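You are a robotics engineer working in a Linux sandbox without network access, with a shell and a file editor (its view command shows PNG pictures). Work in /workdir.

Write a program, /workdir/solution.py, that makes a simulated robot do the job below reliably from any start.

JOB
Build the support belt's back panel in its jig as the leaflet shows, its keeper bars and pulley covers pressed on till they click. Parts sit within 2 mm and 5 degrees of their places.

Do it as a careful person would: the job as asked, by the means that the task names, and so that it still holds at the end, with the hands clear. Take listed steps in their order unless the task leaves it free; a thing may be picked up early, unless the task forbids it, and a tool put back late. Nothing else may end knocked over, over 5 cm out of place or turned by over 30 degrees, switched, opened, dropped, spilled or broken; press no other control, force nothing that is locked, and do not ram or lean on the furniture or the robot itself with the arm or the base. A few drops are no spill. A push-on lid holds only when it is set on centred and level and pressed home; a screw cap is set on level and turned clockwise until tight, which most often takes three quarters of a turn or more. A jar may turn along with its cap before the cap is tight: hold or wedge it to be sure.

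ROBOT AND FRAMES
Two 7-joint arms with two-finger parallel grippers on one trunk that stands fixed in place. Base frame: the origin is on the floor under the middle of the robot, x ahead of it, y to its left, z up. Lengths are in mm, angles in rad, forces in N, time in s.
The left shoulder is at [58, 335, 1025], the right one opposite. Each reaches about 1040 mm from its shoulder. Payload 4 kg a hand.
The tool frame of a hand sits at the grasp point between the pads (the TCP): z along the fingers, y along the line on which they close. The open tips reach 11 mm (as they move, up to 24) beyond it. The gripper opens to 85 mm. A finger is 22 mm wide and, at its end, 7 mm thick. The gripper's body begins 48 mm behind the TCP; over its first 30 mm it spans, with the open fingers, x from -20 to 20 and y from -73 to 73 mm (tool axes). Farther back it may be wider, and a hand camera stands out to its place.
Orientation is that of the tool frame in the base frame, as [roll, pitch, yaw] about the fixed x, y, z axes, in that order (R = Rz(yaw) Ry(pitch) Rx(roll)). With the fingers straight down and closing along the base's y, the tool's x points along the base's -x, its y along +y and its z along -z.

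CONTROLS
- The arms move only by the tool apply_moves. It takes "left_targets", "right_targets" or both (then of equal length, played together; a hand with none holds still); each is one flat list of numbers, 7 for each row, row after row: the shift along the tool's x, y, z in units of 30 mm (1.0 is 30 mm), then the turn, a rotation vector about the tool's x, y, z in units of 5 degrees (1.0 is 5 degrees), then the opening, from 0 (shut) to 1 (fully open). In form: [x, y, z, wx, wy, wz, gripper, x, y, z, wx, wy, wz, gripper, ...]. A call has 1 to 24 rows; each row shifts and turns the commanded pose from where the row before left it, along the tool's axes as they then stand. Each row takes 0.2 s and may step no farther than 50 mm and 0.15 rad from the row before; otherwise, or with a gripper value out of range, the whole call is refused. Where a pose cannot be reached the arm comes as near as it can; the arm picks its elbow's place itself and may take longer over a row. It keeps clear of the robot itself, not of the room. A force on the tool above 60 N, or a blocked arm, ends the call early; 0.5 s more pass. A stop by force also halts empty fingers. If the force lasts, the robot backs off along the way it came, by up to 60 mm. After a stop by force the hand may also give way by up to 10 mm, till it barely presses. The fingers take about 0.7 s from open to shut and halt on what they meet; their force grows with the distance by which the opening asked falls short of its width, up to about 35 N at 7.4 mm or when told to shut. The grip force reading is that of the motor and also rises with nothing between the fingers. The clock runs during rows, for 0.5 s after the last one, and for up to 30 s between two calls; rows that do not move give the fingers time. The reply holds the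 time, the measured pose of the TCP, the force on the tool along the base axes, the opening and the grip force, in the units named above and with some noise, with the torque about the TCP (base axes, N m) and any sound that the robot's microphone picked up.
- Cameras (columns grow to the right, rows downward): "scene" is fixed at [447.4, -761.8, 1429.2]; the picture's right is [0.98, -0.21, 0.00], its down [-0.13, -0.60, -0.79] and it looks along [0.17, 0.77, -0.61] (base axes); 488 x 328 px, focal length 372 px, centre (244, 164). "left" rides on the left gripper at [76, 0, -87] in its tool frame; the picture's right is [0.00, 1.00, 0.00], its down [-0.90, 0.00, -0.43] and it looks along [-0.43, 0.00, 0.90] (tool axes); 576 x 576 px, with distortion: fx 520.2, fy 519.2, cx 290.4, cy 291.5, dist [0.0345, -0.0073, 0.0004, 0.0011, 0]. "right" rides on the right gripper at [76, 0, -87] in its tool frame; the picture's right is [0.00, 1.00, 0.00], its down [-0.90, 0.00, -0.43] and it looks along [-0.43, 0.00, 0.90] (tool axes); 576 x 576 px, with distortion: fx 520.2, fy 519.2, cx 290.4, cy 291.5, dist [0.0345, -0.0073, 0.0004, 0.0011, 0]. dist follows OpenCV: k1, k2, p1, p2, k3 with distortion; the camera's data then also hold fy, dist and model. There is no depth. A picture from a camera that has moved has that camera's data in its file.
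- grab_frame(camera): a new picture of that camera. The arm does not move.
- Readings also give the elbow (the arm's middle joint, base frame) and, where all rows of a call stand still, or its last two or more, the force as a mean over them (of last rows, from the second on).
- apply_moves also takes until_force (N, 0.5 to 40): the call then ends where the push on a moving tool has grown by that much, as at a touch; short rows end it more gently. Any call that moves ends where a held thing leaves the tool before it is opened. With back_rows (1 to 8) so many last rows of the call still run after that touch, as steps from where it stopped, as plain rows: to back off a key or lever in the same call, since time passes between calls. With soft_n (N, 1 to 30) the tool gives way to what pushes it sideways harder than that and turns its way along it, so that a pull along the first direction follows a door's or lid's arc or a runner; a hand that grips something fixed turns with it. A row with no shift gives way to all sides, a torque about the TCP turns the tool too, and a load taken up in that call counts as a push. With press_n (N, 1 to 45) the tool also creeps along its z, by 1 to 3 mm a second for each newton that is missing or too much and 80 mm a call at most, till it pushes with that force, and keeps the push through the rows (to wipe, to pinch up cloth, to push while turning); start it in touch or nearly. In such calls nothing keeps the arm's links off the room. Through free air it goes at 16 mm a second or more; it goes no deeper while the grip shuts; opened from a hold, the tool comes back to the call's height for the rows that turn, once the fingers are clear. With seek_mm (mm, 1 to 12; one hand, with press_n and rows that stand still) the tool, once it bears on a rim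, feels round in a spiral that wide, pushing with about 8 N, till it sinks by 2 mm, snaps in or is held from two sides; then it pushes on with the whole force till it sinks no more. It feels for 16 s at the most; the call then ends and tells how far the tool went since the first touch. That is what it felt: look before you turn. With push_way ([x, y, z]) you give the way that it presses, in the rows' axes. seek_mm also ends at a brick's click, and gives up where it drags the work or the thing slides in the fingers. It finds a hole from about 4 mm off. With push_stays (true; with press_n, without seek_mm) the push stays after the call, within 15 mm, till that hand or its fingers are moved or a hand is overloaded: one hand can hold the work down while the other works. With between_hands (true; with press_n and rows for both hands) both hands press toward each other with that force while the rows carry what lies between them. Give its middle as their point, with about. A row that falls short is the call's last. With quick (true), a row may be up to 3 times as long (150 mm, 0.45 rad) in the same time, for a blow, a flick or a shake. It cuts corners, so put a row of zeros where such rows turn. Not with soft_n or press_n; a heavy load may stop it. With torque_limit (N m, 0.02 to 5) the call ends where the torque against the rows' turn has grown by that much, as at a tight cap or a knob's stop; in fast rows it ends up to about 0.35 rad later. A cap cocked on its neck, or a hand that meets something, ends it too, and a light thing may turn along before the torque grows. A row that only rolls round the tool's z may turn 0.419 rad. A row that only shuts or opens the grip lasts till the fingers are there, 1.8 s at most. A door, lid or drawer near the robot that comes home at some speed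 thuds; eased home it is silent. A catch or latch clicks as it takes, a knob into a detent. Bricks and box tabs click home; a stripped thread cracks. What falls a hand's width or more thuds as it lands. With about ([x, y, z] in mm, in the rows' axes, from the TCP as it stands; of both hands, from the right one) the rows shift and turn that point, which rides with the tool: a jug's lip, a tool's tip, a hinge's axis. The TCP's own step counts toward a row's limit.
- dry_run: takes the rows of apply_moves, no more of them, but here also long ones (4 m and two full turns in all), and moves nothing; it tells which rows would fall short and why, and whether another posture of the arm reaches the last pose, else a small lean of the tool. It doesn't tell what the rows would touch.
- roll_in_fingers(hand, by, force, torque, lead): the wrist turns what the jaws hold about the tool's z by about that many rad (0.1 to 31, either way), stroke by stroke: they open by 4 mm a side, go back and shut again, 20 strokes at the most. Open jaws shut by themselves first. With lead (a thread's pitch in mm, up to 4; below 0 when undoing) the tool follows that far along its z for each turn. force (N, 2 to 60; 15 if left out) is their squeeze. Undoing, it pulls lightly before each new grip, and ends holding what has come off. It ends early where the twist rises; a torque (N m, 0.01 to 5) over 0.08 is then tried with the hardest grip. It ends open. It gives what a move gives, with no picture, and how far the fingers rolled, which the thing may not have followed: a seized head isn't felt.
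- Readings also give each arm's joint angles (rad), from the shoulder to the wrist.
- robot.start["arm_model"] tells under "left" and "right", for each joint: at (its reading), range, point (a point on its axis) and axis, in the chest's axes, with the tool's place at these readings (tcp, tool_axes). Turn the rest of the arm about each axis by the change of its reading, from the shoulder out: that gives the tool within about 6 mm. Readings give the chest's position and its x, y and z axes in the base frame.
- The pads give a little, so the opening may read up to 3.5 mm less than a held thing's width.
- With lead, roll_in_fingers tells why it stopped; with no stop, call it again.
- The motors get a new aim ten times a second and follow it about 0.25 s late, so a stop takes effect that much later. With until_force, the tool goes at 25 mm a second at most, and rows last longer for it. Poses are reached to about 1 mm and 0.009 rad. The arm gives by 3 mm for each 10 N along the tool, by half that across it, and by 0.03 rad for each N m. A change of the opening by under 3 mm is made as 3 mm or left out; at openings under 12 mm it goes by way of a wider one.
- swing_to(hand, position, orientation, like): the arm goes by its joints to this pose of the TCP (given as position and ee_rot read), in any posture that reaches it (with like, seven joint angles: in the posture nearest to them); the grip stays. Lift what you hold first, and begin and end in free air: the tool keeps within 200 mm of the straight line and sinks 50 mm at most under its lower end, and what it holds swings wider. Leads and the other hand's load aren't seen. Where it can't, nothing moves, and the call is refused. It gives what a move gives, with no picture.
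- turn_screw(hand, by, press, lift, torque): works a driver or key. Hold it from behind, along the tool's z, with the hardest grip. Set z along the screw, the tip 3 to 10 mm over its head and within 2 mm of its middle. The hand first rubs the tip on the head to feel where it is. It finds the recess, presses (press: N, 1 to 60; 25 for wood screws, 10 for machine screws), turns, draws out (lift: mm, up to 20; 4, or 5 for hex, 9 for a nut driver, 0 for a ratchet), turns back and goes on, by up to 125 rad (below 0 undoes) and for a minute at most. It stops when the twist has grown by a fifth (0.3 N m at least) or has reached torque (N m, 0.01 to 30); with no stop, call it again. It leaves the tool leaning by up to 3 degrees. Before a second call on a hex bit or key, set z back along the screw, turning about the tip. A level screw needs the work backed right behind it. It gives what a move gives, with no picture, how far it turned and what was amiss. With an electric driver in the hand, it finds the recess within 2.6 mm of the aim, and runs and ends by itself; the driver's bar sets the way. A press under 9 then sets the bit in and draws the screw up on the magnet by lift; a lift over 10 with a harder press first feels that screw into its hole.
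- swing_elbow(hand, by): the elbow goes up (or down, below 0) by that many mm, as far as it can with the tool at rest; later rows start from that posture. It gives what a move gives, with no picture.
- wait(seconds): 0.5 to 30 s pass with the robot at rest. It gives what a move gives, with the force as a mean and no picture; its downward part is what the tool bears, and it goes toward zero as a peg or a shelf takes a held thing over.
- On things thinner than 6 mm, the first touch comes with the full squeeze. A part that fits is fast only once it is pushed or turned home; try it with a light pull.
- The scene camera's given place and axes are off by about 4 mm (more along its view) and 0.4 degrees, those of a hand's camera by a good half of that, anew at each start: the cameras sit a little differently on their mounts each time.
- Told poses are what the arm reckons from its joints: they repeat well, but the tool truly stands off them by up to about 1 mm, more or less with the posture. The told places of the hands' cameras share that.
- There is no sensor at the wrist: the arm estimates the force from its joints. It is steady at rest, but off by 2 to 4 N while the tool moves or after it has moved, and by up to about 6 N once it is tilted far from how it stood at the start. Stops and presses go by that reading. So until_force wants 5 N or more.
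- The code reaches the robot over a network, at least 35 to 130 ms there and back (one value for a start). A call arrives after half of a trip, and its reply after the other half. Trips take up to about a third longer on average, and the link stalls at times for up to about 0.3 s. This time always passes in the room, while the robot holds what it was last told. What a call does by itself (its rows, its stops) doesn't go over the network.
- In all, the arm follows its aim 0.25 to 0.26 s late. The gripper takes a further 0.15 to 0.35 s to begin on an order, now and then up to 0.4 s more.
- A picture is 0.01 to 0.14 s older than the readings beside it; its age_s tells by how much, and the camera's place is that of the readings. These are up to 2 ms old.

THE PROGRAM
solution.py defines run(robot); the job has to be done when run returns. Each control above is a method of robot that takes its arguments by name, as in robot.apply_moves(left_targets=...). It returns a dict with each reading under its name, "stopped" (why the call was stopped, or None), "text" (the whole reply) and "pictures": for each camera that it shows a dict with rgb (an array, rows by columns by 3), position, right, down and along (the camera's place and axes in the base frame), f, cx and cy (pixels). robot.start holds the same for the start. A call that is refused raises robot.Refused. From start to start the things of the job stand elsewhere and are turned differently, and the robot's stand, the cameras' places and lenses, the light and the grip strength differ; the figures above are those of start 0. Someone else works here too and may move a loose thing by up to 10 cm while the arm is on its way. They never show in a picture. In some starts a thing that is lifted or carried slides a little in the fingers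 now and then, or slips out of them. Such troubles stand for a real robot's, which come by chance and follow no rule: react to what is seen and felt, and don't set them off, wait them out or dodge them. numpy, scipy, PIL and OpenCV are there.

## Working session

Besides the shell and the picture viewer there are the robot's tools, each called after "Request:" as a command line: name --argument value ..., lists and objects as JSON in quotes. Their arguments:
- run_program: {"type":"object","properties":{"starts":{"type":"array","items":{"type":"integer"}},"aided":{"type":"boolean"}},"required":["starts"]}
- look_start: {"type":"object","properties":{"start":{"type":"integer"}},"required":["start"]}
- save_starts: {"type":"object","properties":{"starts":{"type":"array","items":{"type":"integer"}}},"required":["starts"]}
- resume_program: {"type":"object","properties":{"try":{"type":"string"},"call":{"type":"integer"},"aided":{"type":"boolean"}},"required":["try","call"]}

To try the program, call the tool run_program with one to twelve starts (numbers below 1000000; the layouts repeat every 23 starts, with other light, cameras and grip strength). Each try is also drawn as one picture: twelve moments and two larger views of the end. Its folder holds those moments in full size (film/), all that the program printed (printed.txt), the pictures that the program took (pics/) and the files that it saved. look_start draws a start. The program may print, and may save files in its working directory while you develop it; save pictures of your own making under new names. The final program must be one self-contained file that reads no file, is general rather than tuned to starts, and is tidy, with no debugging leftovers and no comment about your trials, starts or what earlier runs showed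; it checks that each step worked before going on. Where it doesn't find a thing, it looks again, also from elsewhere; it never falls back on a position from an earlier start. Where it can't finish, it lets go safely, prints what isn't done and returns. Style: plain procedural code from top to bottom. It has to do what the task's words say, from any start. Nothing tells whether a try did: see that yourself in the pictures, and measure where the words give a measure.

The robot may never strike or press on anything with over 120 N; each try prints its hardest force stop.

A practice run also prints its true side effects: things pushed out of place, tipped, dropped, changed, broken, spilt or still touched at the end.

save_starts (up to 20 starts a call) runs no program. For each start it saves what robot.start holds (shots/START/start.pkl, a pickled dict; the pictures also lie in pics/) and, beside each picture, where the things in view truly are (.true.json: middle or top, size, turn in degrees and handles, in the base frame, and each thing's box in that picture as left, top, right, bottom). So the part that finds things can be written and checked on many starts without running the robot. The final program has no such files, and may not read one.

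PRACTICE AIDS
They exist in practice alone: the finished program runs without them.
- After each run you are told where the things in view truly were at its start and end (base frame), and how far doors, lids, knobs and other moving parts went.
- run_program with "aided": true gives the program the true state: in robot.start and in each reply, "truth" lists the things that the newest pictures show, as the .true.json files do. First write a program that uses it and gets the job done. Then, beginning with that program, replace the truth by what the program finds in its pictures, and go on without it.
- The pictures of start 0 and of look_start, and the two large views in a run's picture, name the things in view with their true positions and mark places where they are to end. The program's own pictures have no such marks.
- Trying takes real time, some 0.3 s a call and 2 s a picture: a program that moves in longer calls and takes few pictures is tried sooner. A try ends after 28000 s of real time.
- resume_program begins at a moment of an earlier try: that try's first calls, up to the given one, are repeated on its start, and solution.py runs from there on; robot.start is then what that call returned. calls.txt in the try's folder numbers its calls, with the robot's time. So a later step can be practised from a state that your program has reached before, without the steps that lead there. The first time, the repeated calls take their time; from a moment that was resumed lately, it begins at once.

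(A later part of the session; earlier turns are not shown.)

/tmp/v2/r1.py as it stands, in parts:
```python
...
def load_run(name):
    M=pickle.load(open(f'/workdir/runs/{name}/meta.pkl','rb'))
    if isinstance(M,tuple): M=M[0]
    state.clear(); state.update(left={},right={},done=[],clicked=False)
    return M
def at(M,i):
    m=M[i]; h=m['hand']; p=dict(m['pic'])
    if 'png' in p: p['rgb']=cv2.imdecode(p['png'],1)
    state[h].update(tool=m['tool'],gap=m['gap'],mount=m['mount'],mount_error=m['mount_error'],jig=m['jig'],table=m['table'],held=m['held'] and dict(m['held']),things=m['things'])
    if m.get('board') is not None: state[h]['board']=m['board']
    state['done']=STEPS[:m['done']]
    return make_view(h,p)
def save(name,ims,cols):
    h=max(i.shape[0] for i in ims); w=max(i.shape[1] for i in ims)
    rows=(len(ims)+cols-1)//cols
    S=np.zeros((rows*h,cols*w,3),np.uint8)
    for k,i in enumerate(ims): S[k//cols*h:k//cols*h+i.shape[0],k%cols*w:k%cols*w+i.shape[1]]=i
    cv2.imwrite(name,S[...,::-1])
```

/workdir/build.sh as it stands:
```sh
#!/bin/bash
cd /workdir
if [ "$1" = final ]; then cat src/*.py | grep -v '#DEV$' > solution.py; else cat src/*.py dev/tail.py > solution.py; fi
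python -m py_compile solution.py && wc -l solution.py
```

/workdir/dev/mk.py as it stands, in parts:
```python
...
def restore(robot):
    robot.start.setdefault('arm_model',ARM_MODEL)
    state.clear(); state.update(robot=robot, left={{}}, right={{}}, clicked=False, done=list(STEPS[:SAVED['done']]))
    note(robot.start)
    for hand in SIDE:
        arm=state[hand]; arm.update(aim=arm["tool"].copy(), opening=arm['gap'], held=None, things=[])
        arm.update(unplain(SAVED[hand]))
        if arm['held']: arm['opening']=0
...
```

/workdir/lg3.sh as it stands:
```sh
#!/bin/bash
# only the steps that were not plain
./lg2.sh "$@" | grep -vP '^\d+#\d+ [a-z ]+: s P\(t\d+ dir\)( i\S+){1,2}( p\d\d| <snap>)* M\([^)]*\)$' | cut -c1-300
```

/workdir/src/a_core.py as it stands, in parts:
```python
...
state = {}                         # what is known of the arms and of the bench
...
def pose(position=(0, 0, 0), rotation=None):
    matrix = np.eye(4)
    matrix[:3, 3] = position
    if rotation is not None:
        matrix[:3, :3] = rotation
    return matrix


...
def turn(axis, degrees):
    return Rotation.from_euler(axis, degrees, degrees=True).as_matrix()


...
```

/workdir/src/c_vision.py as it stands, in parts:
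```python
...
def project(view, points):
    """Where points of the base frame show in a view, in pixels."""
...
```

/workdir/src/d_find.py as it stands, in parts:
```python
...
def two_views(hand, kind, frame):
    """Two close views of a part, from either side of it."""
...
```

Request:
run_program --starts '[231,233,234,242,246,249,238,252]'

```text
start 231: the program ran to its end; ended at 688 s after 418 calls; force stops 0; side effects: none; picture: runs/029_start231/film.png
truly, at the start (base frame, mm): wide stay middle [658.0, 387.0, 755.0], turned -81.0 degrees; wide stay middle [676.0, 280.0, 755.0], turned -81.0 degrees; narrow stay middle [667.0, 333.0, 755.0], turned -81.0 degrees; narrow stay middle [684.0, 229.0, 755.0], turned -81.0 degrees; lace pulley middle [746.0, -243.0, 752.0], turned -23.0 degrees; lace pulley middle [633.0, -245.0, 752.0], turned 118.0 degrees; lace pulley middle [665.0, -301.0, 752.0], turned 42.0 degrees; lace pulley middle [609.0, -167.0, 750.0], turned 98.0 degrees; keeper bar middle [791.0, 356.0, 752.0], turned -100.0 degrees; pulley cover middle [765.0, -197.0, 752.0], turned -100.0 degrees; keeper bar middle [868.0, 399.0, 752.0], turned 87.0 degrees; pulley cover middle [719.0, -320.0, 752.0], turned -2.0 degrees; pulley board middle [736.0, -286.0, 744.0], turned -99.0 degrees; stay board middle [725.0, 317.0, 744.0], turned -81.0 degrees; back shell middle [770.0, 5.0, 760.0], turned -90.0 degrees; panel jig middle [770.0, 5.0, 748.0], turned -90.0 degrees
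truly, at the end (base frame, mm): wide stay middle [770.0, -14.0, 761.0], turned -90.0 degrees; wide stay middle [770.0, 23.0, 761.0], turned -90.0 degrees; narrow stay middle [769.0, -50.0, 761.0], turned -90.0 degrees; narrow stay middle [770.0, 59.0, 761.0], turned -90.0 degrees; keeper bar middle [838.0, 4.0, 763.0], turned 90.0 degrees; pulley cover middle [769.0, -104.0, 769.0], turned -90.0 degrees; keeper bar middle [700.0, 4.0, 763.0], turned -90.0 degrees; pulley cover middle [770.0, 112.0, 769.0], turned -90.0 degrees; stay board middle [725.0, 317.0, 744.0], turned -81.0 degrees; pulley board middle [736.0, -286.0, 744.0], turned -99.0 degrees
The back panel is built.

start 233: the program ran to its end; ended at 613 s after 416 calls; force stops 0; side effects: none; picture: runs/029_start233/film.png
truly, at the start (base frame, mm): wide stay middle [631.0, 337.0, 755.0], turned -84.0 degrees; wide stay middle [642.0, 230.0, 755.0], turned -84.0 degrees; narrow stay middle [636.0, 283.0, 755.0], turned -84.0 degrees; narrow stay middle [613.0, 164.0, 755.0], turned -73.0 degrees; lace pulley middle [535.0, -216.0, 744.0], turned -158.0 degrees; lace pulley middle [545.0, -283.0, 750.0], turned 91.0 degrees; lace pulley middle [749.0, -362.0, 752.0], turned 3.0 degrees; lace pulley middle [558.0, -370.0, 752.0], turned 127.0 degrees; keeper bar middle [758.0, 270.0, 752.0], turned -84.0 degrees; pulley cover middle [729.0, -284.0, 752.0], turned 77.0 degrees; keeper bar middle [843.0, 306.0, 752.0], turned -66.0 degrees; pulley cover middle [817.0, -309.0, 752.0], turned -154.0 degrees; pulley board middle [690.0, -330.0, 744.0], turned -90.0 degrees; stay board middle [694.0, 263.0, 744.0], turned -84.0 degrees; back shell middle [720.0, -45.0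, 760.0], turned -90.0 degrees; panel jig middle [720.0, -45.0, 748.0], turned -90.0 degrees
truly, at the end (base frame, mm): wide stay middle [720.0, -65.0, 761.0], turned -90.0 degrees; wide stay middle [719.0, -27.0, 761.0], turned -90.0 degrees; narrow stay middle [720.0, 8.0, 761.0], turned -90.0 degrees; narrow stay middle [719.0, -100.0, 761.0], turned -90.0 degrees; keeper bar middle [788.0, -46.0, 763.0], turned -90.0 degrees; keeper bar middle [650.0, -46.0, 763.0], turned -90.0 degrees; pulley board middle [690.0, -330.0, 744.0], turned -90.0 degrees; stay board middle [694.0, 263.0, 744.0], turned -84.0 degrees
The back panel is built.

start 234: the program ran to its end; ended at 608 s after 402 calls; force stops 0; side effects: none; picture: runs/029_start234/film.png
truly, at the start (base frame, mm): wide stay middle [622.0, 351.0, 755.0], turned -90.0 degrees; wide stay middle [621.0, 243.0, 755.0], turned -90.0 degrees; narrow stay middle [621.0, 297.0, 755.0], turned -90.0 degrees; narrow stay middle [627.0, 209.0, 755.0], turned 86.0 degrees; lace pulley middle [678.0, -323.0, 752.0], turned 22.0 degrees; lace pulley middle [563.0, -312.0, 752.0], turned -34.0 degrees; lace pulley middle [708.0, -233.0, 752.0], turned -68.0 degrees; lace pulley middle [554.0, -383.0, 752.0], turned 67.0 degrees; keeper bar middle [761.0, 284.0, 752.0], turned 79.0 degrees; pulley cover middle [790.0, -280.0, 752.0], turned -143.0 degrees; keeper bar middle [840.0, 341.0, 744.0], turned -90.0 degrees; pulley cover middle [801.0, -379.0, 752.0], turned 87.0 degrees; stay board middle [676.0, 271.0, 744.0], turned -90.0 degrees
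truly, at the end (base frame, mm): wide stay middle [720.0, -27.0, 761.0], turned -90.0 degrees; wide stay middle [720.0, -65.0, 761.0], turned -90.0 degrees; narrow stay middle [719.0, -100.0, 761.0], turned -90.0 degrees; narrow stay middle [720.0, 8.0, 761.0], turned 90.0 degrees; lace pulley middle [697.0, -154.0, 759.0], turned -67.0 degrees; keeper bar middle [788.0, -46.0, 763.0], turned -90.0 degrees; pulley cover middle [719.0, 62.0, 769.0], turned -90.0 degrees; keeper bar middle [650.0, -46.0, 763.0], turned -90.0 degrees; pulley cover middle [719.0, -154.0, 769.0], turned 90.0 degrees; pulley board middle [691.0, -332.0, 744.0], turned -88.0 degrees; stay board middle [676.0, 271.0, 744.0], turned -90.0 degrees
The back panel is built.

start 242: the program ran to its end; ended at 630 s after 400 calls; force stops 0; side effects: none; picture: runs/029_start242/film.png
truly, at the start (base frame, mm): wide stay middle [616.0, 356.0, 755.0], turned 95.0 degrees; wide stay middle [643.0, 236.0, 755.0], turned -92.0 degrees; narrow stay middle [645.0, 289.0, 755.0], turned -92.0 degrees; narrow stay middle [641.0, 184.0, 755.0], turned -92.0 degrees; lace pulley middle [686.0, -239.0, 752.0], turned -167.0 degrees; lace pulley middle [551.0, -384.0, 752.0], turned 58.0 degrees; lace pulley middle [587.0, -302.0, 752.0], turned -101.0 degrees; lace pulley middle [656.0, -315.0, 752.0], turned 170.0 degrees; keeper bar middle [774.0, 358.0, 752.0], turned 92.0 degrees; pulley cover middle [754.0, -258.0, 752.0], turned 20.0 degrees; keeper bar middle [816.0, 258.0, 752.0], turned -92.0 degrees; pulley cover middle [778.0, -373.0, 752.0], turned 145.0 degrees; stay board middle [699.0, 262.0, 744.0], turned -92.0 degrees; back shell middle [720.0, -45.0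, 760.0], turned -90.0 degrees; panel jig middle [720.0, -45.0, 748.0], turned -90.0 degrees
truly, at the end (base frame, mm): wide stay middle [720.0, -64.0, 761.0], turned 90.0 degrees; wide stay middle [719.0, -26.0, 761.0], turned -90.0 degrees; narrow stay middle [719.0, 8.0, 761.0], turned -90.0 degrees; narrow stay middle [719.0, -100.0, 761.0], turned -90.0 degrees; keeper bar middle [788.0, -46.0, 763.0], turned -90.0 degrees; pulley cover middle [719.0, 62.0, 769.0], turned 90.0 degrees; keeper bar middle [650.0, -46.0, 763.0], turned 90.0 degrees; pulley cover middle [719.0, -154.0, 769.0], turned 90.0 degrees; pulley board middle [690.0, -330.0, 744.0], turned -90.0 degrees; stay board middle [699.0, 262.0, 744.0], turned -92.0 degrees
The back panel is built.

start 246: the program ran to its end; ended at 883 s after 517 calls; force stops 0; side effects: none; picture: runs/029_start246/film.png
truly, at the start (base frame, mm): wide stay middle [635.0, 359.0, 755.0], turned -89.0 degrees; wide stay middle [638.0, 251.0, 755.0], turned -89.0 degrees; narrow stay middle [636.0, 305.0, 755.0], turned -89.0 degrees; narrow stay middle [656.0, 173.0, 755.0], turned -76.0 degrees; lace pulley middle [542.0, -225.0, 749.0], turned 3.0 degrees; lace pulley middle [600.0, -235.0, 752.0], turned 126.0 degrees; lace pulley middle [553.0, -352.0, 752.0], turned 51.0 degrees; lace pulley middle [685.0, -363.0, 752.0], turned 92.0 degrees; keeper bar middle [757.0, 282.0, 752.0], turned -89.0 degrees; pulley cover middle [802.0, -269.0, 752.0], turned -17.0 degrees; keeper bar middle [838.0, 352.0, 752.0], turned -83.0 degrees; pulley cover middle [747.0, -372.0, 752.0], turned 166.0 degrees; pulley board middle [690.0, -330.0, 744.0], turned -90.0 degrees; back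 shell middle [720.0, -45.0, 760.0], turned -90.0 degrees; panel jig middle [720.0, -45.0, 748.0], turned -90.0 degrees; stay board middle [692.0, 280.0, 744.0], turned -89.0 degrees
truly, at the end (base frame, mm): wide stay middle [721.0, -64.0, 761.0], turned -90.0 degrees; wide stay middle [721.0, -26.0, 761.0], turned -90.0 degrees; narrow stay middle [720.0, -99.0, 761.0], turned -90.0 degrees; narrow stay middle [720.0, 9.0, 761.0], turned -90.0 degrees; lace pulley middle [743.0, 63.0, 759.0], turned 36.0 degrees; lace pulley middle [742.0, -153.0, 759.0], turned 126.0 degrees; lace pulley middle [699.0, 63.0, 759.0], turned 80.0 degrees; lace pulley middle [689.0, -363.0, 759.0], turned -125.0 degrees; keeper bar middle [789.0, -45.0, 763.0], turned -90.0 degrees; pulley cover middle [802.0, -269.0, 752.0], turned -17.0 degrees; keeper bar middle [651.0, -45.0, 763.0], turned -90.0 degrees; pulley cover middle [747.0, -372.0, 752.0], turned 166.0 degrees; pulley board middle [690.0, -330.0, 744.0], turned -90.0 degrees; stay board middle [692.0, 280.0, 744.0], turned -89.0 degrees
Trying again: the pulley is not between the fingers.
Trying again: no pulley was found that can be gripped.
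Trying again: no pulley was found that can be gripped.
Trying again: no pulley was found that can be gripped.
Trying again: no pulley was found that can be gripped.
Trying again: no pulley was found that can be gripped.
Trying again: no pulley was found that can be gripped.
Trying again: no pulley was found that can be gripped.
Trying again: no pulley was found that can be gripped.
Trying again: no pulley was found that can be gripped.
Trying again: no pulley was found that can be gripped.
Trying again: no pulley was found that can be gripped.
Stopping: a pulley could not be mounted.
Not mounted: pulley, cover, cover.

start 249: the program ran to its end; ended at 657 s after 440 calls; force stops 0; side effects: none; picture: runs/029_start249/film.png
truly, at the start (base frame, mm): wide stay middle [651.0, 341.0, 755.0], turned -91.0 degrees; wide stay middle [648.0, 233.0, 755.0], turned -91.0 degrees; narrow stay middle [650.0, 287.0, 755.0], turned -91.0 degrees; narrow stay middle [665.0, 157.0, 755.0], turned -106.0 degrees; lace pulley middle [607.0, -344.0, 752.0], turned 126.0 degrees; lace pulley middle [755.0, -230.0, 752.0], turned 7.0 degrees; lace pulley middle [714.0, -279.0, 752.0], turned 133.0 degrees; lace pulley middle [612.0, -257.0, 752.0], turned 114.0 degrees; keeper bar middle [769.0, 258.0, 752.0], turned -91.0 degrees; pulley cover middle [540.0, -265.0, 751.0], turned -31.0 degrees; keeper bar middle [821.0, 256.0, 752.0], turned -91.0 degrees; pulley cover middle [717.0, -358.0, 752.0], turned -165.0 degrees; stay board middle [704.0, 259.0, 744.0], turned -91.0 degrees; back shell middle [720.0, -45.0, 760.0], turned -90.0 degrees; panel jig middle [720.0, -45.0, 748.0], turned -90.0 degrees
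truly, at the end (base frame, mm): wide stay middle [719.0, -26.0, 761.0], turned -90.0 degrees; wide stay middle [719.0, -64.0, 761.0], turned -90.0 degrees; narrow stay middle [720.0, -100.0, 761.0], turned -90.0 degrees; narrow stay middle [720.0, 8.0, 761.0], turned -90.0 degrees; lace pulley middle [698.0, -153.0, 759.0], turned 5.0 degrees; keeper bar middle [788.0, -46.0, 763.0], turned -90.0 degrees; pulley cover middle [720.0, 63.0, 769.0], turned -90.0 degrees; keeper bar middle [650.0, -45.0, 763.0], turned 90.0 degrees; pulley cover middle [719.0, -153.0, 769.0], turned -90.0 degrees; pulley board middle [681.0, -325.0, 744.0], turned -92.0 degrees; stay board middle [704.0, 259.0, 744.0], turned -92.0 degrees
Trying again: the wide stay is not between the fingers.
Trying again: the keeper bar is not between the fingers.
Trying again: the keeper bar no longer lies where it did.
The back panel is built.

start 238: the program ran to its end; ended at 700 s after 460 calls; force stops 0; side effects: none; picture: runs/029_start238/film.png
truly, at the start (base frame, mm): wide stay middle [632.0, 280.0, 755.0], turned -88.0 degrees; wide stay middle [636.0, 172.0, 755.0], turned -88.0 degrees; narrow stay middle [634.0, 226.0, 755.0], turned -88.0 degrees; narrow stay middle [638.0, 120.0, 755.0], turned -88.0 degrees; lace pulley middle [819.0, -362.0, 752.0], turned -13.0 degrees; lace pulley middle [692.0, -329.0, 752.0], turned 27.0 degrees; lace pulley middle [677.0, -431.0, 752.0], turned -88.0 degrees; lace pulley middle [602.0, -329.0, 752.0], turned 43.0 degrees; keeper bar middle [760.0, 180.0, 752.0], turned -75.0 degrees; pulley cover middle [747.0, -427.0, 752.0], turned 74.0 degrees; keeper bar middle [532.0, 231.0, 749.0], turned -88.0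 degrees; pulley cover middle [546.0, -296.0, 750.0], turned -179.0 degrees; stay board middle [690.0, 202.0, 744.0], turned -88.0 degrees; back shell middle [720.0, -95.0, 760.0], turned -90.0 degrees; panel jig middle [720.0, -95.0, 748.0], turned -90.0 degrees; pulley board middle [695.0, -391.0, 744.0], turned -88.0 degrees
truly, at the end (base frame, mm): wide stay middle [719.0, -115.0, 761.0], turned -90.0 degrees; wide stay middle [719.0, -77.0, 761.0], turned -90.0 degrees; narrow stay middle [720.0, -150.0, 761.0], turned -90.0 degrees; narrow stay middle [719.0, -42.0, 761.0], turned -90.0 degrees; keeper bar middle [650.0, -96.0, 763.0], turned -90.0 degrees; keeper bar middle [788.0, -96.0, 763.0], turned -90.0 degrees; pulley board middle [695.0, -391.0, 744.0], turned -88.0 degrees; stay board middle [690.0, 202.0, 744.0], turned -88.0 degrees
The narrow stay does not sit right; taking it again.
Trying again: the narrow stay is not between the fingers.
The back panel is built.

start 252: the program ran to its end; ended at 546 s after 369 calls; force stops 0; side effects: none; picture: runs/029_start252/film.png
truly, at the start (base frame, mm): wide stay middle [653.0, 284.0, 755.0], turned -63.0 degrees; wide stay middle [596.0, 159.0, 755.0], turned 85.0 degrees; narrow stay middle [629.0, 219.0, 755.0], turned -91.0 degrees; narrow stay middle [627.0, 113.0, 755.0], turned -91.0 degrees; lace pulley middle [804.0, -426.0, 752.0], turned 177.0 degrees; lace pulley middle [576.0, -406.0, 752.0], turned 176.0 degrees; lace pulley middle [585.0, -321.0, 752.0], turned 39.0 degrees; lace pulley middle [634.0, -335.0, 752.0], turned -31.0 degrees; keeper bar middle [748.0, 191.0, 752.0], turned -91.0 degrees; pulley cover middle [776.0, -322.0, 752.0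], turned -132.0 degrees; keeper bar middle [813.0, 271.0, 752.0], turned -102.0 degrees; pulley cover middle [732.0, -432.0, 752.0], turned 10.0 degrees; pulley board middle [676.0, -406.0, 744.0], turned -83.0 degrees; stay board middle [683.0, 192.0, 744.0], turned -91.0 degrees; back shell middle [720.0, -95.0, 760.0], turned -90.0 degrees; panel jig middle [720.0, -95.0, 748.0], turned -90.0 degrees
truly, at the end (base frame, mm): wide stay middle [719.0, -76.0, 761.0], turned -90.0 degrees; wide stay middle [720.0, -114.0, 761.0], turned 90.0 degrees; narrow stay middle [719.0, -41.0, 761.0], turned -90.0 degrees; narrow stay middle [720.0, -150.0, 761.0], turned -90.0 degrees; keeper bar middle [788.0, -95.0, 763.0], turned -90.0 degrees; pulley cover middle [719.0, -203.0, 769.0], turned -90.0 degrees; keeper bar middle [650.0, -95.0, 763.0], turned 90.0 degrees; pulley cover middle [719.0, 13.0, 769.0], turned 90.0 degrees; pulley board middle [676.0, -406.0, 744.0], turned -83.0 degrees; stay board middle [683.0, 192.0, 744.0], turned -91.0 degrees
The back panel is built.
```

```bash
cd /workdir && ./lg3.sh 029_start231 029_start233 029_start234 029_start242 029_start246 029_start249 029_start238 029_start252 | cut -c1-300; grep -n -B8 -A14 "SETBACK the pulley is not" runs/029_start246/log.txt | cut -c1-260; cat dev/show.py dev/mk.py; ls dev
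```

```text
## 029_start231
154#28 narrow stay: s P(t0 dir) i2.3 i2.5 i2.5 i-0.7 M(-0.7 -0.2 0.4|1.1 s0.93)
306#57 keeper bar: s P(t17 dir) SLID#62 lay#62 s P(t0 none) DRAG#65 s P(t0 dir) i1.7 <snap> p22 M(0.1 0.1 1.1|1.4 s0.82)
637#116 cover: s P(t0 dir) i1.5 p22 <snap> p34 M(0.2 -0.1 1.5|1.8 s0.78) | end  688.0 
## 029_start233
70#12 wide stay: UNWIND#12 s P(t0 dir) i0.2 M(0.2 -0.2 -0.2|0.7 s0.94)
279#54 keeper bar: s P(t10 dir) SLID#59 lay#59 s P(t0 dir) i6.7 i2.0 <snap> p22 M(0.1 0.2 0.9|1.1 s0.85)
408#78 pulley: s P(t33 dir) i14.7 i14.8 i0.7 M(0.4 0.3 1.5|1.7 s0.74)
453#88 pulley: s P(t0 dir) i14.3 i14.1 i-0.5 M(0.4 -0.0 1.6|1.9 s0.78)
565#115 cover: s P(t0 dir) i1.2 p22 <snap> p34 M(0.1 -0.1 1.5|2.0 s0.75) | end  609.8 
## 029_start234
273#53 keeper bar: s P(t0 stage) lay#57 UNWIND#57 s P(t0 dir) i1.8 <snap> p22 M(0.2 0.0 1.1|1.7 s0.84)
476#90 pulley: s P(t0 dir) i15.0 i15.1 i-0.3 M(0.3 -0.7 0.5|0.7 s0.80)
561#109 cover: s P(t0 dir) i1.8 p22 <snap> p34 M(0.1 -0.0 1.4|1.6 s0.82) | end  604.6 
## 029_start242
279#53 keeper bar: s P(t0 dir) SLID#58 lay#58 UNWIND#58 s P(t0 dir) i2.0 p22 <snap> p34 M(0.1 0.1 1.0|1.1 s0.83)
583#109 cover: s P(t0 dir) i1.6 <snap> p22 M(-0.0 0.1 1.3|1.7 s0.76) | end  626.7 
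## 029_start246
373#70 pulley: UNWIND#70 s P(t0 dir) i-0.2 M(0.6 -0.1 0.3|0.4 s0.78)
458#86 pulley: s P(t0 dir) [#90 the pulley is not between the fingers] s s s s s s s s [#98 no pulley was found that can be gripped] s s s s s s s s [#107 no pulley was found that can be gripped] s s s s s s s s [#116 no pulley was found that can be gripped] s s s s s s s s [#125 no pulley was found
## 029_start249
69#12 wide stay: s P(t0 dir) i5.3 i2.9 i2.4 i3.3 i5.5 i5.6 i3.1 M(-0.5 0.7 -0.1|0.8 s0.90)
125#26 wide stay: s P(t0 dir) [#30 the wide stay is not between the fingers] s P(t2 dir) i2.7 i0.7 M(-0.2 0.2 -0.2|0.5 s0.92)
321#65 keeper bar: s P(t0 dir) [#69 the keeper bar is not between the fingers] s P(t0 dir) [#73 the keeper bar no longer lies where it did] s P(t0 dir) i3.2 <snap> p22 M(0.4 0.1 1.2|1.4 s0.86)
609#125 cover: s P(t0 dir) i1.4 p22 <snap> p34 M(0.1 0.1 1.4|1.9 s0.73) | end  653.3 
## 029_start238
148#29 narrow stay: s P(t0 dir) i2.0 i1.6 M(0.7 -0.2 2.7|5.4 s0.91) s P(t2 dir) i1.0 M(0.4 -0.4 0.7|0.9 s0.92)
221#46 narrow stay: s P(t0 dir) [#50 the narrow stay is not between the fingers] s P(t0 dir) i0.1 M(0.2 0.4 0.6|1.1 s0.92)
280#58 keeper bar: s P(t41 stage) lay#63 s P(t0 dir) lay#68 s P(t0 dir) i2.9 p22 <snap> p34 M(0.1 -0.1 1.7|2.4 s0.80)
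656#129 cover: s P(t0 dir) i3.6 <snap> p22 M(0.1 -0.0 1.0|1.1 s0.83) | end  697.1 
## 029_start252
500#103 cover: s P(t0 dir) i1.7 p22 <snap> p34 M(0.1 -0.1 1.2|1.2 s0.83) | end  542.4 
132- 450.9 #84 insert pulley 0 short -0.4 [0.69 0.13] [ 0.5  1.1 -0.1]
133- 458.5 #86 misfit pulley [0.26 0.17 0.42] [0.26 0.18 0.66] 0.78
134- 458.5 #86 ===== pulley [ -22. -108.   15.]
135- 461.4 #87 survey [ 690.43 -349.97  747.24] ((pulley [ 685. -364.  747.] 0.94) (cover [ 747. -373.  747.] 0.90) (cover [ 802. -270.  749.] 0.80))
136- 467.0 #89 part [ 684.76 -363.34  747.24] 0.00 0.00 (0.19 True 36 [ 0.42 -0.   -0.91 -7.82  0.   27.78])
137- 469.1 #90 hover [0.1  0.07 0.02] [-0.    0.01 -0.  ] 0.81
138- 474.2 #90 gripped 24.00 [ 0.07 -0.53  0.27] [ 1.9  0.7 -0.2]
139- 476.0 #90   move right [ 677.8 -363.2  817.5] off [0.73 0.34 0.36] stopped in row 6 (right hand): the held thing left the tool; the commanded pose is now the
140: 476.0 #90 SETBACK the pulley is not between the fingers
141- 481.3 #91 survey [ 677.8  -363.2   747.24] ((cover [ 746. -372.  747.] 0.88) (cover [ 801. -270.  749.] 0.78))
142- 483.9 #92 survey [ 690.43 -349.97  747.24] ((cover [ 747. -372.  747.] 0.90) (cover [ 802. -270.  749.] 0.81))
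143- 487.5 #93 survey [ 690.43 -164.97  747.24] ((cover [ 801. -270.  748.] 0.88) (cover [ 746. -372.  748.] 0.87))
144- 491.5 #94 survey [ 830.43 -374.97  747.24] ((cover [ 747. -372.  747.] 0.91) (cover [ 802. -269.  748.] 0.84))
145- 495.3 #95 survey [ 560.43 -374.97  747.24] ((cover [ 747. -372.  747.] 0.87) (cover [ 801. -270.  749.] 0.77))
146- 498.8 #96 survey [ 690.43 -524.97  747.24] ((cover [ 747. -373.  749.] 0.81) (cover [ 801. -272.  748.] 0.67))
147- 503.3 #97 survey [ 560.43 -144.97  747.24] ((cover [ 802. -270.  747.] 0.88) (cover [ 746. -372.  748.] 0.86))
148- 507.0 #98 survey [690.43  35.03 747.24] ((cover [ 802. -270.  747.] 0.88) (cover [ 746. -372.  748.] 0.86))
149- 507.0 #98 SETBACK no pulley was found that can be gripped
150- 513.5 #99 review pulley True [0.59 0.57] 0.86
151- 513.5 #99 review pulley True [0.54 0.18] 0.83
152- 513.5 #99 review pulley True [ 0.26 -0.03] 0.84
153- 515.8 #100 survey [659.3   35.7  747.07] ((cover [ 802. -270.  747.] 0.88) (cover [ 746. -372.  748.] 0.86))
154- 520.5 #101 survey [ 690.16 -350.43  747.07] ((cover [ 747. -373.  747.] 0.91) (cover [ 802. -271.  749.] 0.82))
"""show.py RUN i j k ...: raw pictures with the held part drawn"""
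from r1 import *
M=load_run(sys.argv[1]); ims=[]
for i in map(int,sys.argv[2:]):
    v=at(M,i); a=state[v['hand']]
    items=[(SHAPE[a['held']['kind']],v['tool']@a['held']['pose'])] if a['held'] else []
    im=draw(v,items); cv2.putText(im,str(i),(5,20),0,0.7,(255,0,0),2); ims.append(im)
save('/workdir/pics/q1.png',ims,3 if len(ims)!=4 else 2)
"""mk.py RUN PICINDEX BODYFILE: builds a solution that resumes with the state at that picture."""
import sys,pickle,glob,base64
import numpy as np
run,i,body=sys.argv[1],int(sys.argv[2]),sys.argv[3]
M=pickle.load(open(f'/workdir/runs/{run}/meta.pkl','rb'))
calls=[l.split() for l in open(f'/workdir/runs/{run}/calls.txt')]
grabs=[c for c in calls if c[-1]=='grab_frame']
print('call',grabs[i-len(M)])
S={'done':M[i]['done']}
def plain(v):
    if isinstance(v,np.ndarray): return ('A',v.tolist())
    if isinstance(v,dict): return {k:plain(x) for k,x in v.items()}
    if isinstance(v,list): return [plain(x) for x in v]
    if isinstance(v,np.generic): return v.item()
    return v
for h in ('left','right'):
    ms=[m for m in M[:i+1] if m['hand']==h]
    later=[m for m in M if m['hand']==h and m['table'] is not None]
    m=ms[-1] if ms and ms[-1]['table'] is not None else later[0] if later else dict(ms[-1],table=M[i]['table'],jig=M[i]['jig'])
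    S[h]=plain({k:m[k] for k in ('held','jig','table','mount','mount_error','things','board') if m[k] is not None})
src=''.join(open(f).read() for f in sorted(glob.glob('/workdir/src/*.py')))
src+=f'''
SAVED={S!r}
def unplain(v):
    if isinstance(v,tuple): return np.array(v[1])
    if isinstance(v,dict): return {{k:unplain(x) for k,x in v.items()}}
    if isinstance(v,list): return [unplain(x) for x in v]
    return v
ARM_MODEL={pickle.load(open('/workdir/shots/13/start.pkl','rb'))['arm_model']!r}
def restore(robot):
    robot.start.setdefault('arm_model',ARM_MODEL)
    state.clear(); state.update(robot=robot, left={{}}, right={{}}, clicked=False, done=list(STEPS[:SAVED['done']]))
    note(robot.start)
    for hand in SIDE:
        arm=state[hand]; arm.update(aim=arm["tool"].copy(), opening=arm['gap'], held=None, things=[])
        arm.update(unplain(SAVED[hand]))
        if arm['held']: arm['opening']=0
'''+open(body).read()+open('/workdir/dev/tail.py').read()
open('/workdir/solution.py','w').write(src)
ba.py
base.py
body1.py
body20.py
cal.pkl
cal_left.pkl
cal_right.pkl
data.py
env.py
exp1.py
lib.py
m1.py
m2.py
m3.py
m4.py
mk.py
q.py
q1.py
q2.py
q3.py
r1.py
r2.py
r3.py
r4.py
r5.py
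r6.py
r7.py
r8.py
r9.py
sheet.py
show.py
t1.py
t10.py
t2.py
t20.py
t21.py
t22.py
t3.py
t4.py
t5.py
t6.py
t7.py
t8.py
t8b.py
t9.py
tail.py
x1.py
```

View /workdir/runs/029_start246/film.png

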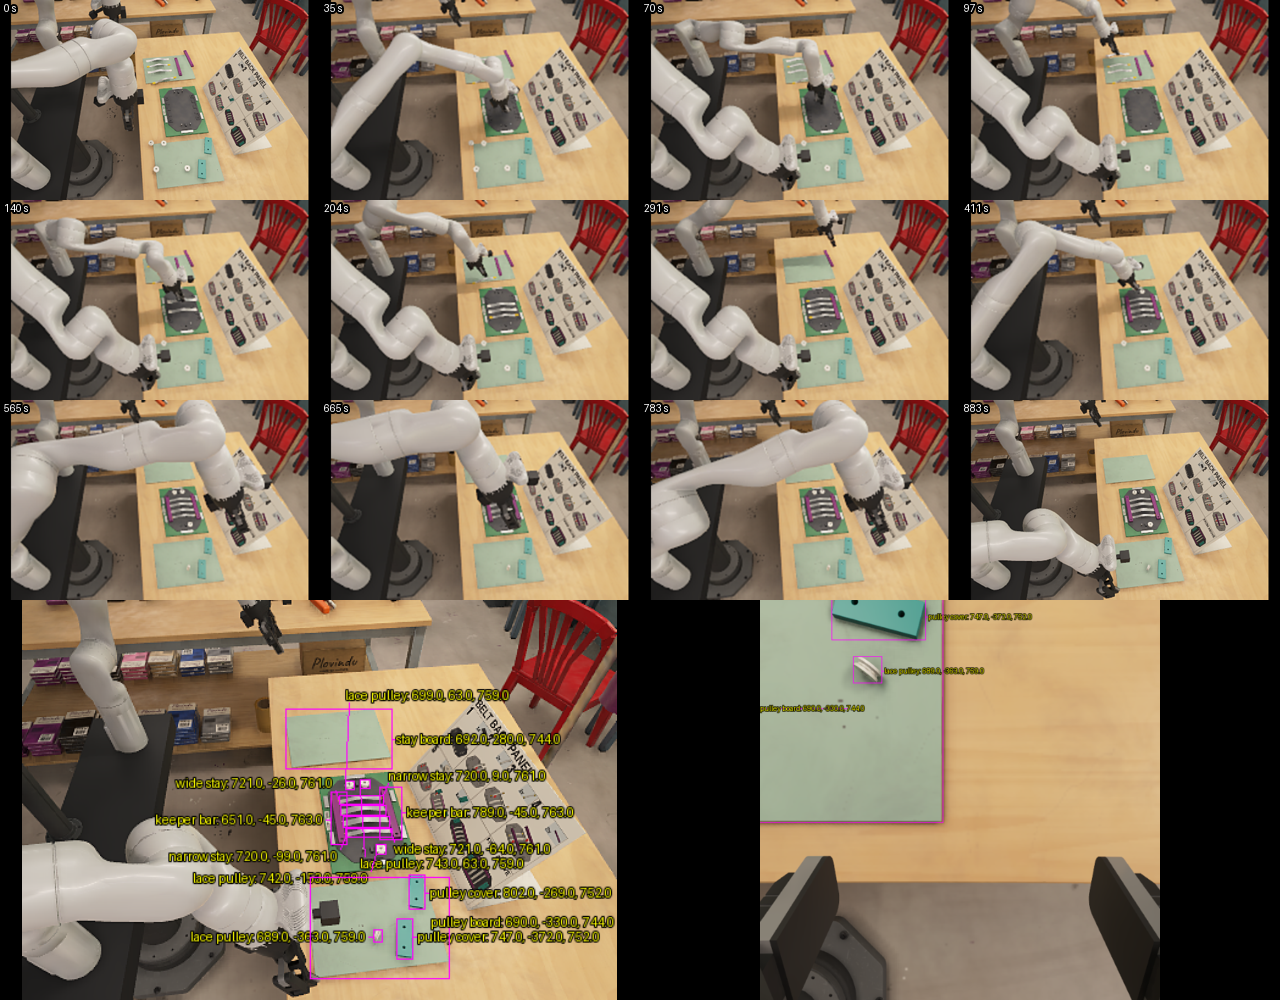

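```bash
cd /workdir/dev && cat r1.py && cat body20.py && python3 show.py 029_start246 90 91 93 94 && grep -n "grab_frame" ../runs/029_start246/calls.txt | sed -n 88,93p
```

```text
from env import *
import pickle
def load_run(name):
    M=pickle.load(open(f'/workdir/runs/{name}/meta.pkl','rb'))
    if isinstance(M,tuple): M=M[0]
    state.clear(); state.update(left={},right={},done=[],clicked=False)
    return M
def at(M,i):
    m=M[i]; h=m['hand']; p=dict(m['pic'])
    if 'png' in p: p['rgb']=cv2.imdecode(p['png'],1)
    state[h].update(tool=m['tool'],gap=m['gap'],mount=m['mount'],mount_error=m['mount_error'],jig=m['jig'],table=m['table'],held=m['held'] and dict(m['held']),things=m['things'])
    if m.get('board') is not None: state[h]['board']=m['board']
    state['done']=STEPS[:m['done']]
    return make_view(h,p)
def save(name,ims,cols):
    h=max(i.shape[0] for i in ims); w=max(i.shape[1] for i in ims)
    rows=(len(ims)+cols-1)//cols
    S=np.zeros((rows*h,cols*w,3),np.uint8)
    for k,i in enumerate(ims): S[k//cols*h:k//cols*h+i.shape[0],k%cols*w:k%cols*w+i.shape[1]]=i
    cv2.imwrite(name,S[...,::-1])
def run(robot):
    restore(robot)
    state["working"] = "left"
    for go in range(3):
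        if len(state["done"]) > SAVED["done"]: break
        try:
            mount(*steps_left()[0])
        except Setback as setback:
            log("SETBACK", setback); state["last_seen"] = recover(state["working"])
    park(state["working"])
287:287 465.6 s grab_frame
289:289 467.2 s grab_frame
291:291 469.4 s grab_frame
299:299 481.4 s grab_frame
301:301 484.1 s grab_frame
303:303 487.6 s grab_frame
```

View /workdir/pics/q1.png

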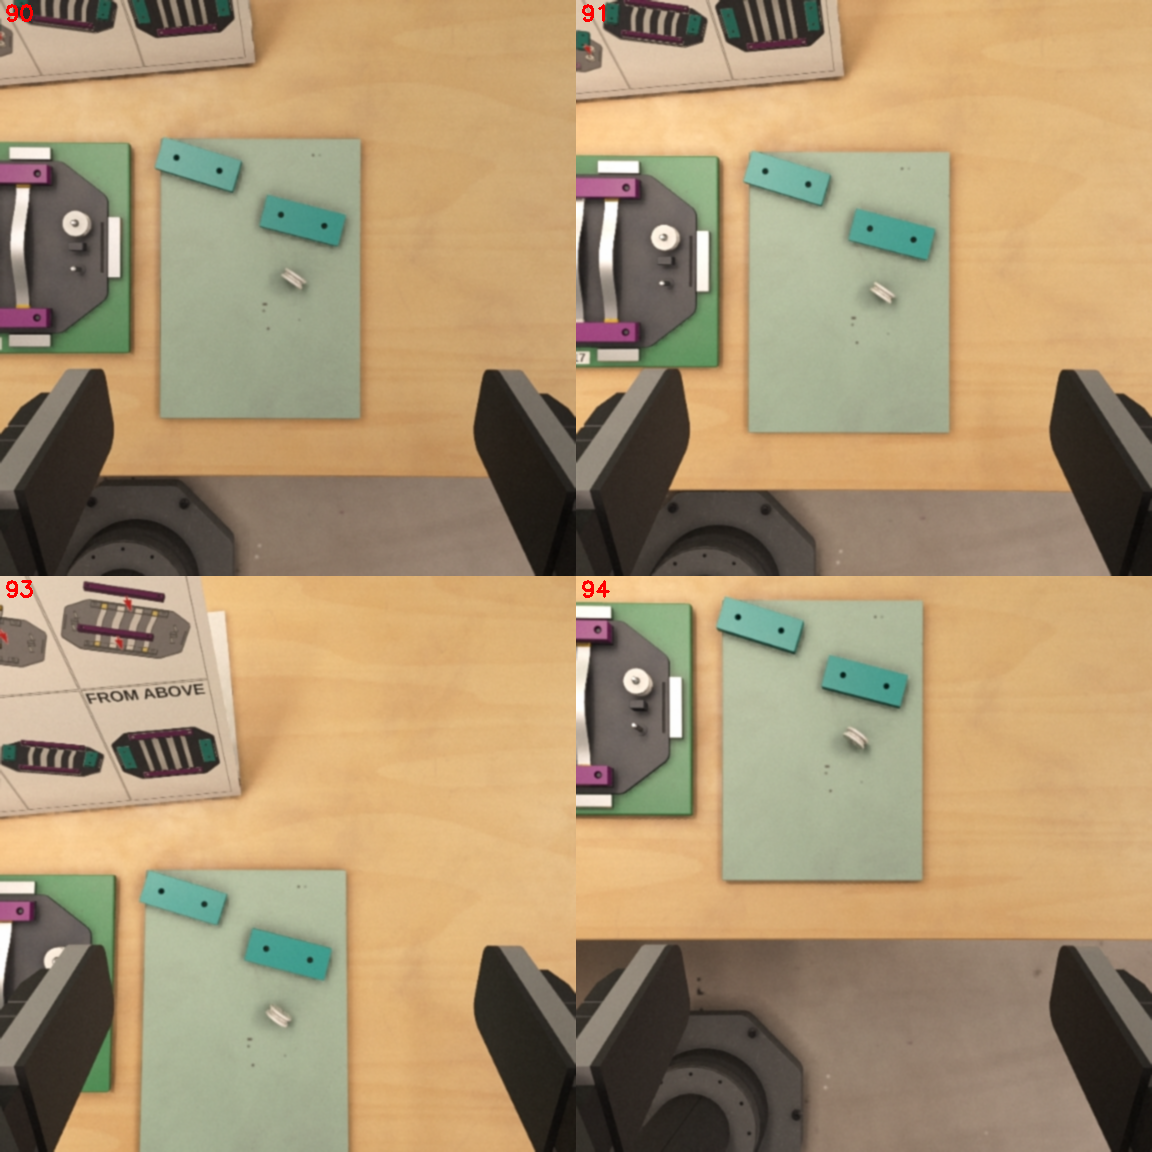

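```bash
cd /workdir/dev && cat > body21.py <<'E'
def run(robot):
    restore(robot)
    state["working"] = "right"
    for h in (-35, 55, 10):
        two_views("right", "cover", pose((689, -363, 755), turn("z", h)))
    two_views("right", "pulley", pose((689, -363, 755)))
E
python3 mk.py 029_start246 90 body21.py; cat env.py lib.py | head -80
```

```text
call ['299', '481.4', 's', 'grab_frame']
import sys,glob,time
for f in sorted(glob.glob('/workdir/src/*.py')): exec(compile(open(f).read(),f,'exec'))
from data import *
np.set_printoptions(precision=2,suppress=True,linewidth=200)
class Fake: pass
def begin(n):
    M,S=load(n); r=Fake(); r.start=S; wake(r); return M
def mv(m):
    state[m['hand']].update(tool=m['tool'],gap=m['gap']); return make_view(m['hand'],m['pic'])
def get(M,h,tag): return [m for m in M if m['hand']==h and m['tag']==tag][0]
def draw(view,items,scale=1,mask=False,crop=None):
    im=np.clip(view['image'],0,255).astype(np.uint8)
    if mask: im=np.where(view['clear'][...,None]>0,im,im//2+np.uint8([60,0,0]))
    im=cv2.resize(im,None,fx=scale,fy=scale,interpolation=cv2.INTER_CUBIC)
    allp=[]
    for shape,frame in items:
        pts,px,nn,tt=shown_edges(view,shape,frame); allp.append(px)
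        for p,t in zip(px,tt):
            cv2.circle(im,tuple(np.round(((p+.5)*scale-.5)*8).astype(int)),8 if scale>1 else 5,(255,0,0) if t.any() else (0,0,255),-1,cv2.LINE_AA,3)
    if crop:
        p=np.vstack(allp); c=(p.min(0)+p.max(0))/2 if len(p) else np.array([288,288])
        im=cv2.getRectSubPix(im,(crop,crop),tuple(float(v) for v in c*scale))
    return im
KIND={'wide stay':'wide stay','narrow stay':'narrow stay','keeper bar':'keeper bar','lace pulley':'pulley','pulley cover':'cover','stay board':'stay board','pulley board':'pulley board','panel jig':'jig'}
def truths(M):
    T={}
    for m in M:
        for k in m['truth']:
            if k['name'] in KIND:
                L=T.setdefault(KIND[k['name']],[])
                if not any(np.linalg.norm(np.subtract(k['centre'],o['centre']))<3 for o in L): L.append(k)
    return T
log=lambda *a:None
import numpy as np, cv2, pickle, json
from PIL import Image
def project(p,P):
    P=np.asarray(P,float); d=P-p['position']
    z=d@p['along']; x=d@p['right']/z; y=d@p['down']/z
    k1,k2,p1,p2,k3=p.get('dist',np.zeros(5))
    r2=x*x+y*y; s=1+k1*r2+k2*r2*r2+k3*r2**3
    xd=x*s+2*p1*x*y+p2*(r2+2*x*x); yd=y*s+p1*(r2+2*y*y)+2*p2*x*y
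    return np.stack([p['f']*xd+p['cx'],p.get('fy',p['f'])*yd+p['cy']],-1)
def ray(p,uv):
    uv=np.asarray(uv,float)
    K=np.array([[p['f'],0,p['cx']],[0,p.get('fy',p['f']),p['cy']],[0,0,1]])
    n=cv2.undistortPoints(uv.reshape(-1,1,2),K,np.asarray(p.get('dist',np.zeros(5)),float)).reshape(uv.shape)
    return n[...,:1]*p['right']+n[...,1:]*p['down']+p['along']
def onplane(p,uv,z):
    d=ray(p,uv); return p['position']+d*((z-p['position'][2])/d[...,2:])
def ortho(p,c,z,hx,hy,s):
    xs=c[0]+hx-np.arange(int(2*hx*s))/s; ys=c[1]+hy-np.arange(int(2*hy*s))/s
    X,Y=np.meshgrid(xs,ys,indexing='ij')
    uv=project(p,np.stack([X,Y,np.full_like(X,z)],-1)).astype(np.float32)
    return cv2.remap(p['rgb'],uv[...,0],uv[...,1],cv2.INTER_CUBIC)
def tri(obs):
    A=np.zeros((3,3));b=np.zeros(3)
    for p,uv in obs:
        d=ray(p,uv);d/=np.linalg.norm(d);M=np.eye(3)-np.outer(d,d);A+=M;b+=M@p['position']
    X=np.linalg.solve(A,b)
    return X,[np.round(project(p,X)-uv,1) for p,uv in obs]
def loadpic(path):
    p=json.load(open(path[:-4]+'.json')); p={k:(np.array(v) if isinstance(v,list) else v) for k,v in p.items()}
    p['rgb']=np.array(Image.open(path).convert('RGB')); return p
```

Request:
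resume_program --try "029_start246" --call 299

```text
start 246: the program ran to its end; ended at 494 s after 16 calls; force stops 0; side effects: none; picture: runs/030_start246/film.png
truly, at the start (base frame, mm): wide stay middle [635.0, 359.0, 755.0], turned -89.0 degrees; wide stay middle [638.0, 251.0, 755.0], turned -89.0 degrees; narrow stay middle [636.0, 305.0, 755.0], turned -89.0 degrees; narrow stay middle [656.0, 173.0, 755.0], turned -76.0 degrees; lace pulley middle [542.0, -225.0, 749.0], turned 3.0 degrees; lace pulley middle [600.0, -235.0, 752.0], turned 126.0 degrees; lace pulley middle [553.0, -352.0, 752.0], turned 51.0 degrees; lace pulley middle [685.0, -363.0, 752.0], turned 92.0 degrees; keeper bar middle [757.0, 282.0, 752.0], turned -89.0 degrees; pulley cover middle [802.0, -269.0, 752.0], turned -17.0 degrees; keeper bar middle [838.0, 352.0, 752.0], turned -83.0 degrees; pulley cover middle [747.0, -372.0, 752.0], turned 166.0 degrees; pulley board middle [690.0, -330.0, 744.0], turned -90.0 degrees; back shell middle [720.0, -45.0, 760.0], turned -90.0 degrees; panel jig middle [720.0, -45.0, 748.0], turned -90.0 degrees; stay board middle [692.0, 280.0, 744.0], turned -89.0 degrees
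truly, at the end (base frame, mm): wide stay middle [721.0, -64.0, 761.0], turned -90.0 degrees; wide stay middle [721.0, -26.0, 761.0], turned -90.0 degrees; narrow stay middle [720.0, -99.0, 761.0], turned -90.0 degrees; narrow stay middle [720.0, 9.0, 761.0], turned -90.0 degrees; lace pulley middle [743.0, 63.0, 759.0], turned 36.0 degrees; lace pulley middle [742.0, -153.0, 759.0], turned 126.0 degrees; lace pulley middle [699.0, 63.0, 759.0], turned 80.0 degrees; lace pulley middle [689.0, -363.0, 759.0], turned -125.0 degrees; keeper bar middle [789.0, -45.0, 763.0], turned -90.0 degrees; pulley cover middle [802.0, -269.0, 752.0], turned -17.0 degrees; keeper bar middle [651.0, -45.0, 763.0], turned -90.0 degrees; pulley cover middle [747.0, -372.0, 752.0], turned 166.0 degrees; pulley board middle [690.0, -330.0, 744.0], turned -90.0 degrees; stay board middle [692.0, 280.0, 744.0], turned -89.0 degrees; back shell middle [720.0, -45.0, 760.0], turned -90.0 degrees; panel jig middle [720.0, -45.0, 748.0], turned -90.0 degrees
```

```bash
cd /workdir && ./build.sh && cd dev && cat > r10.py <<'E'
from r1 import *
M=load_run('030_start246'); ims=[]
print(len(M))
for i in range(len(M)):
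    v=at(M,i)
    c=project(v,np.array([[689,-363,759.]]))[0]
    im=cv2.imdecode(M[i]['pic']['png'],1)
    im=cv2.resize(cv2.getRectSubPix(im,(100,100),tuple(map(float,c))),None,fx=3,fy=3,interpolation=cv2.INTER_CUBIC)
    ims.append(im)
save('/workdir/pics/q1.png',ims,4)
E
python3 r10.py
```

```text
1584 solution.py
8
```

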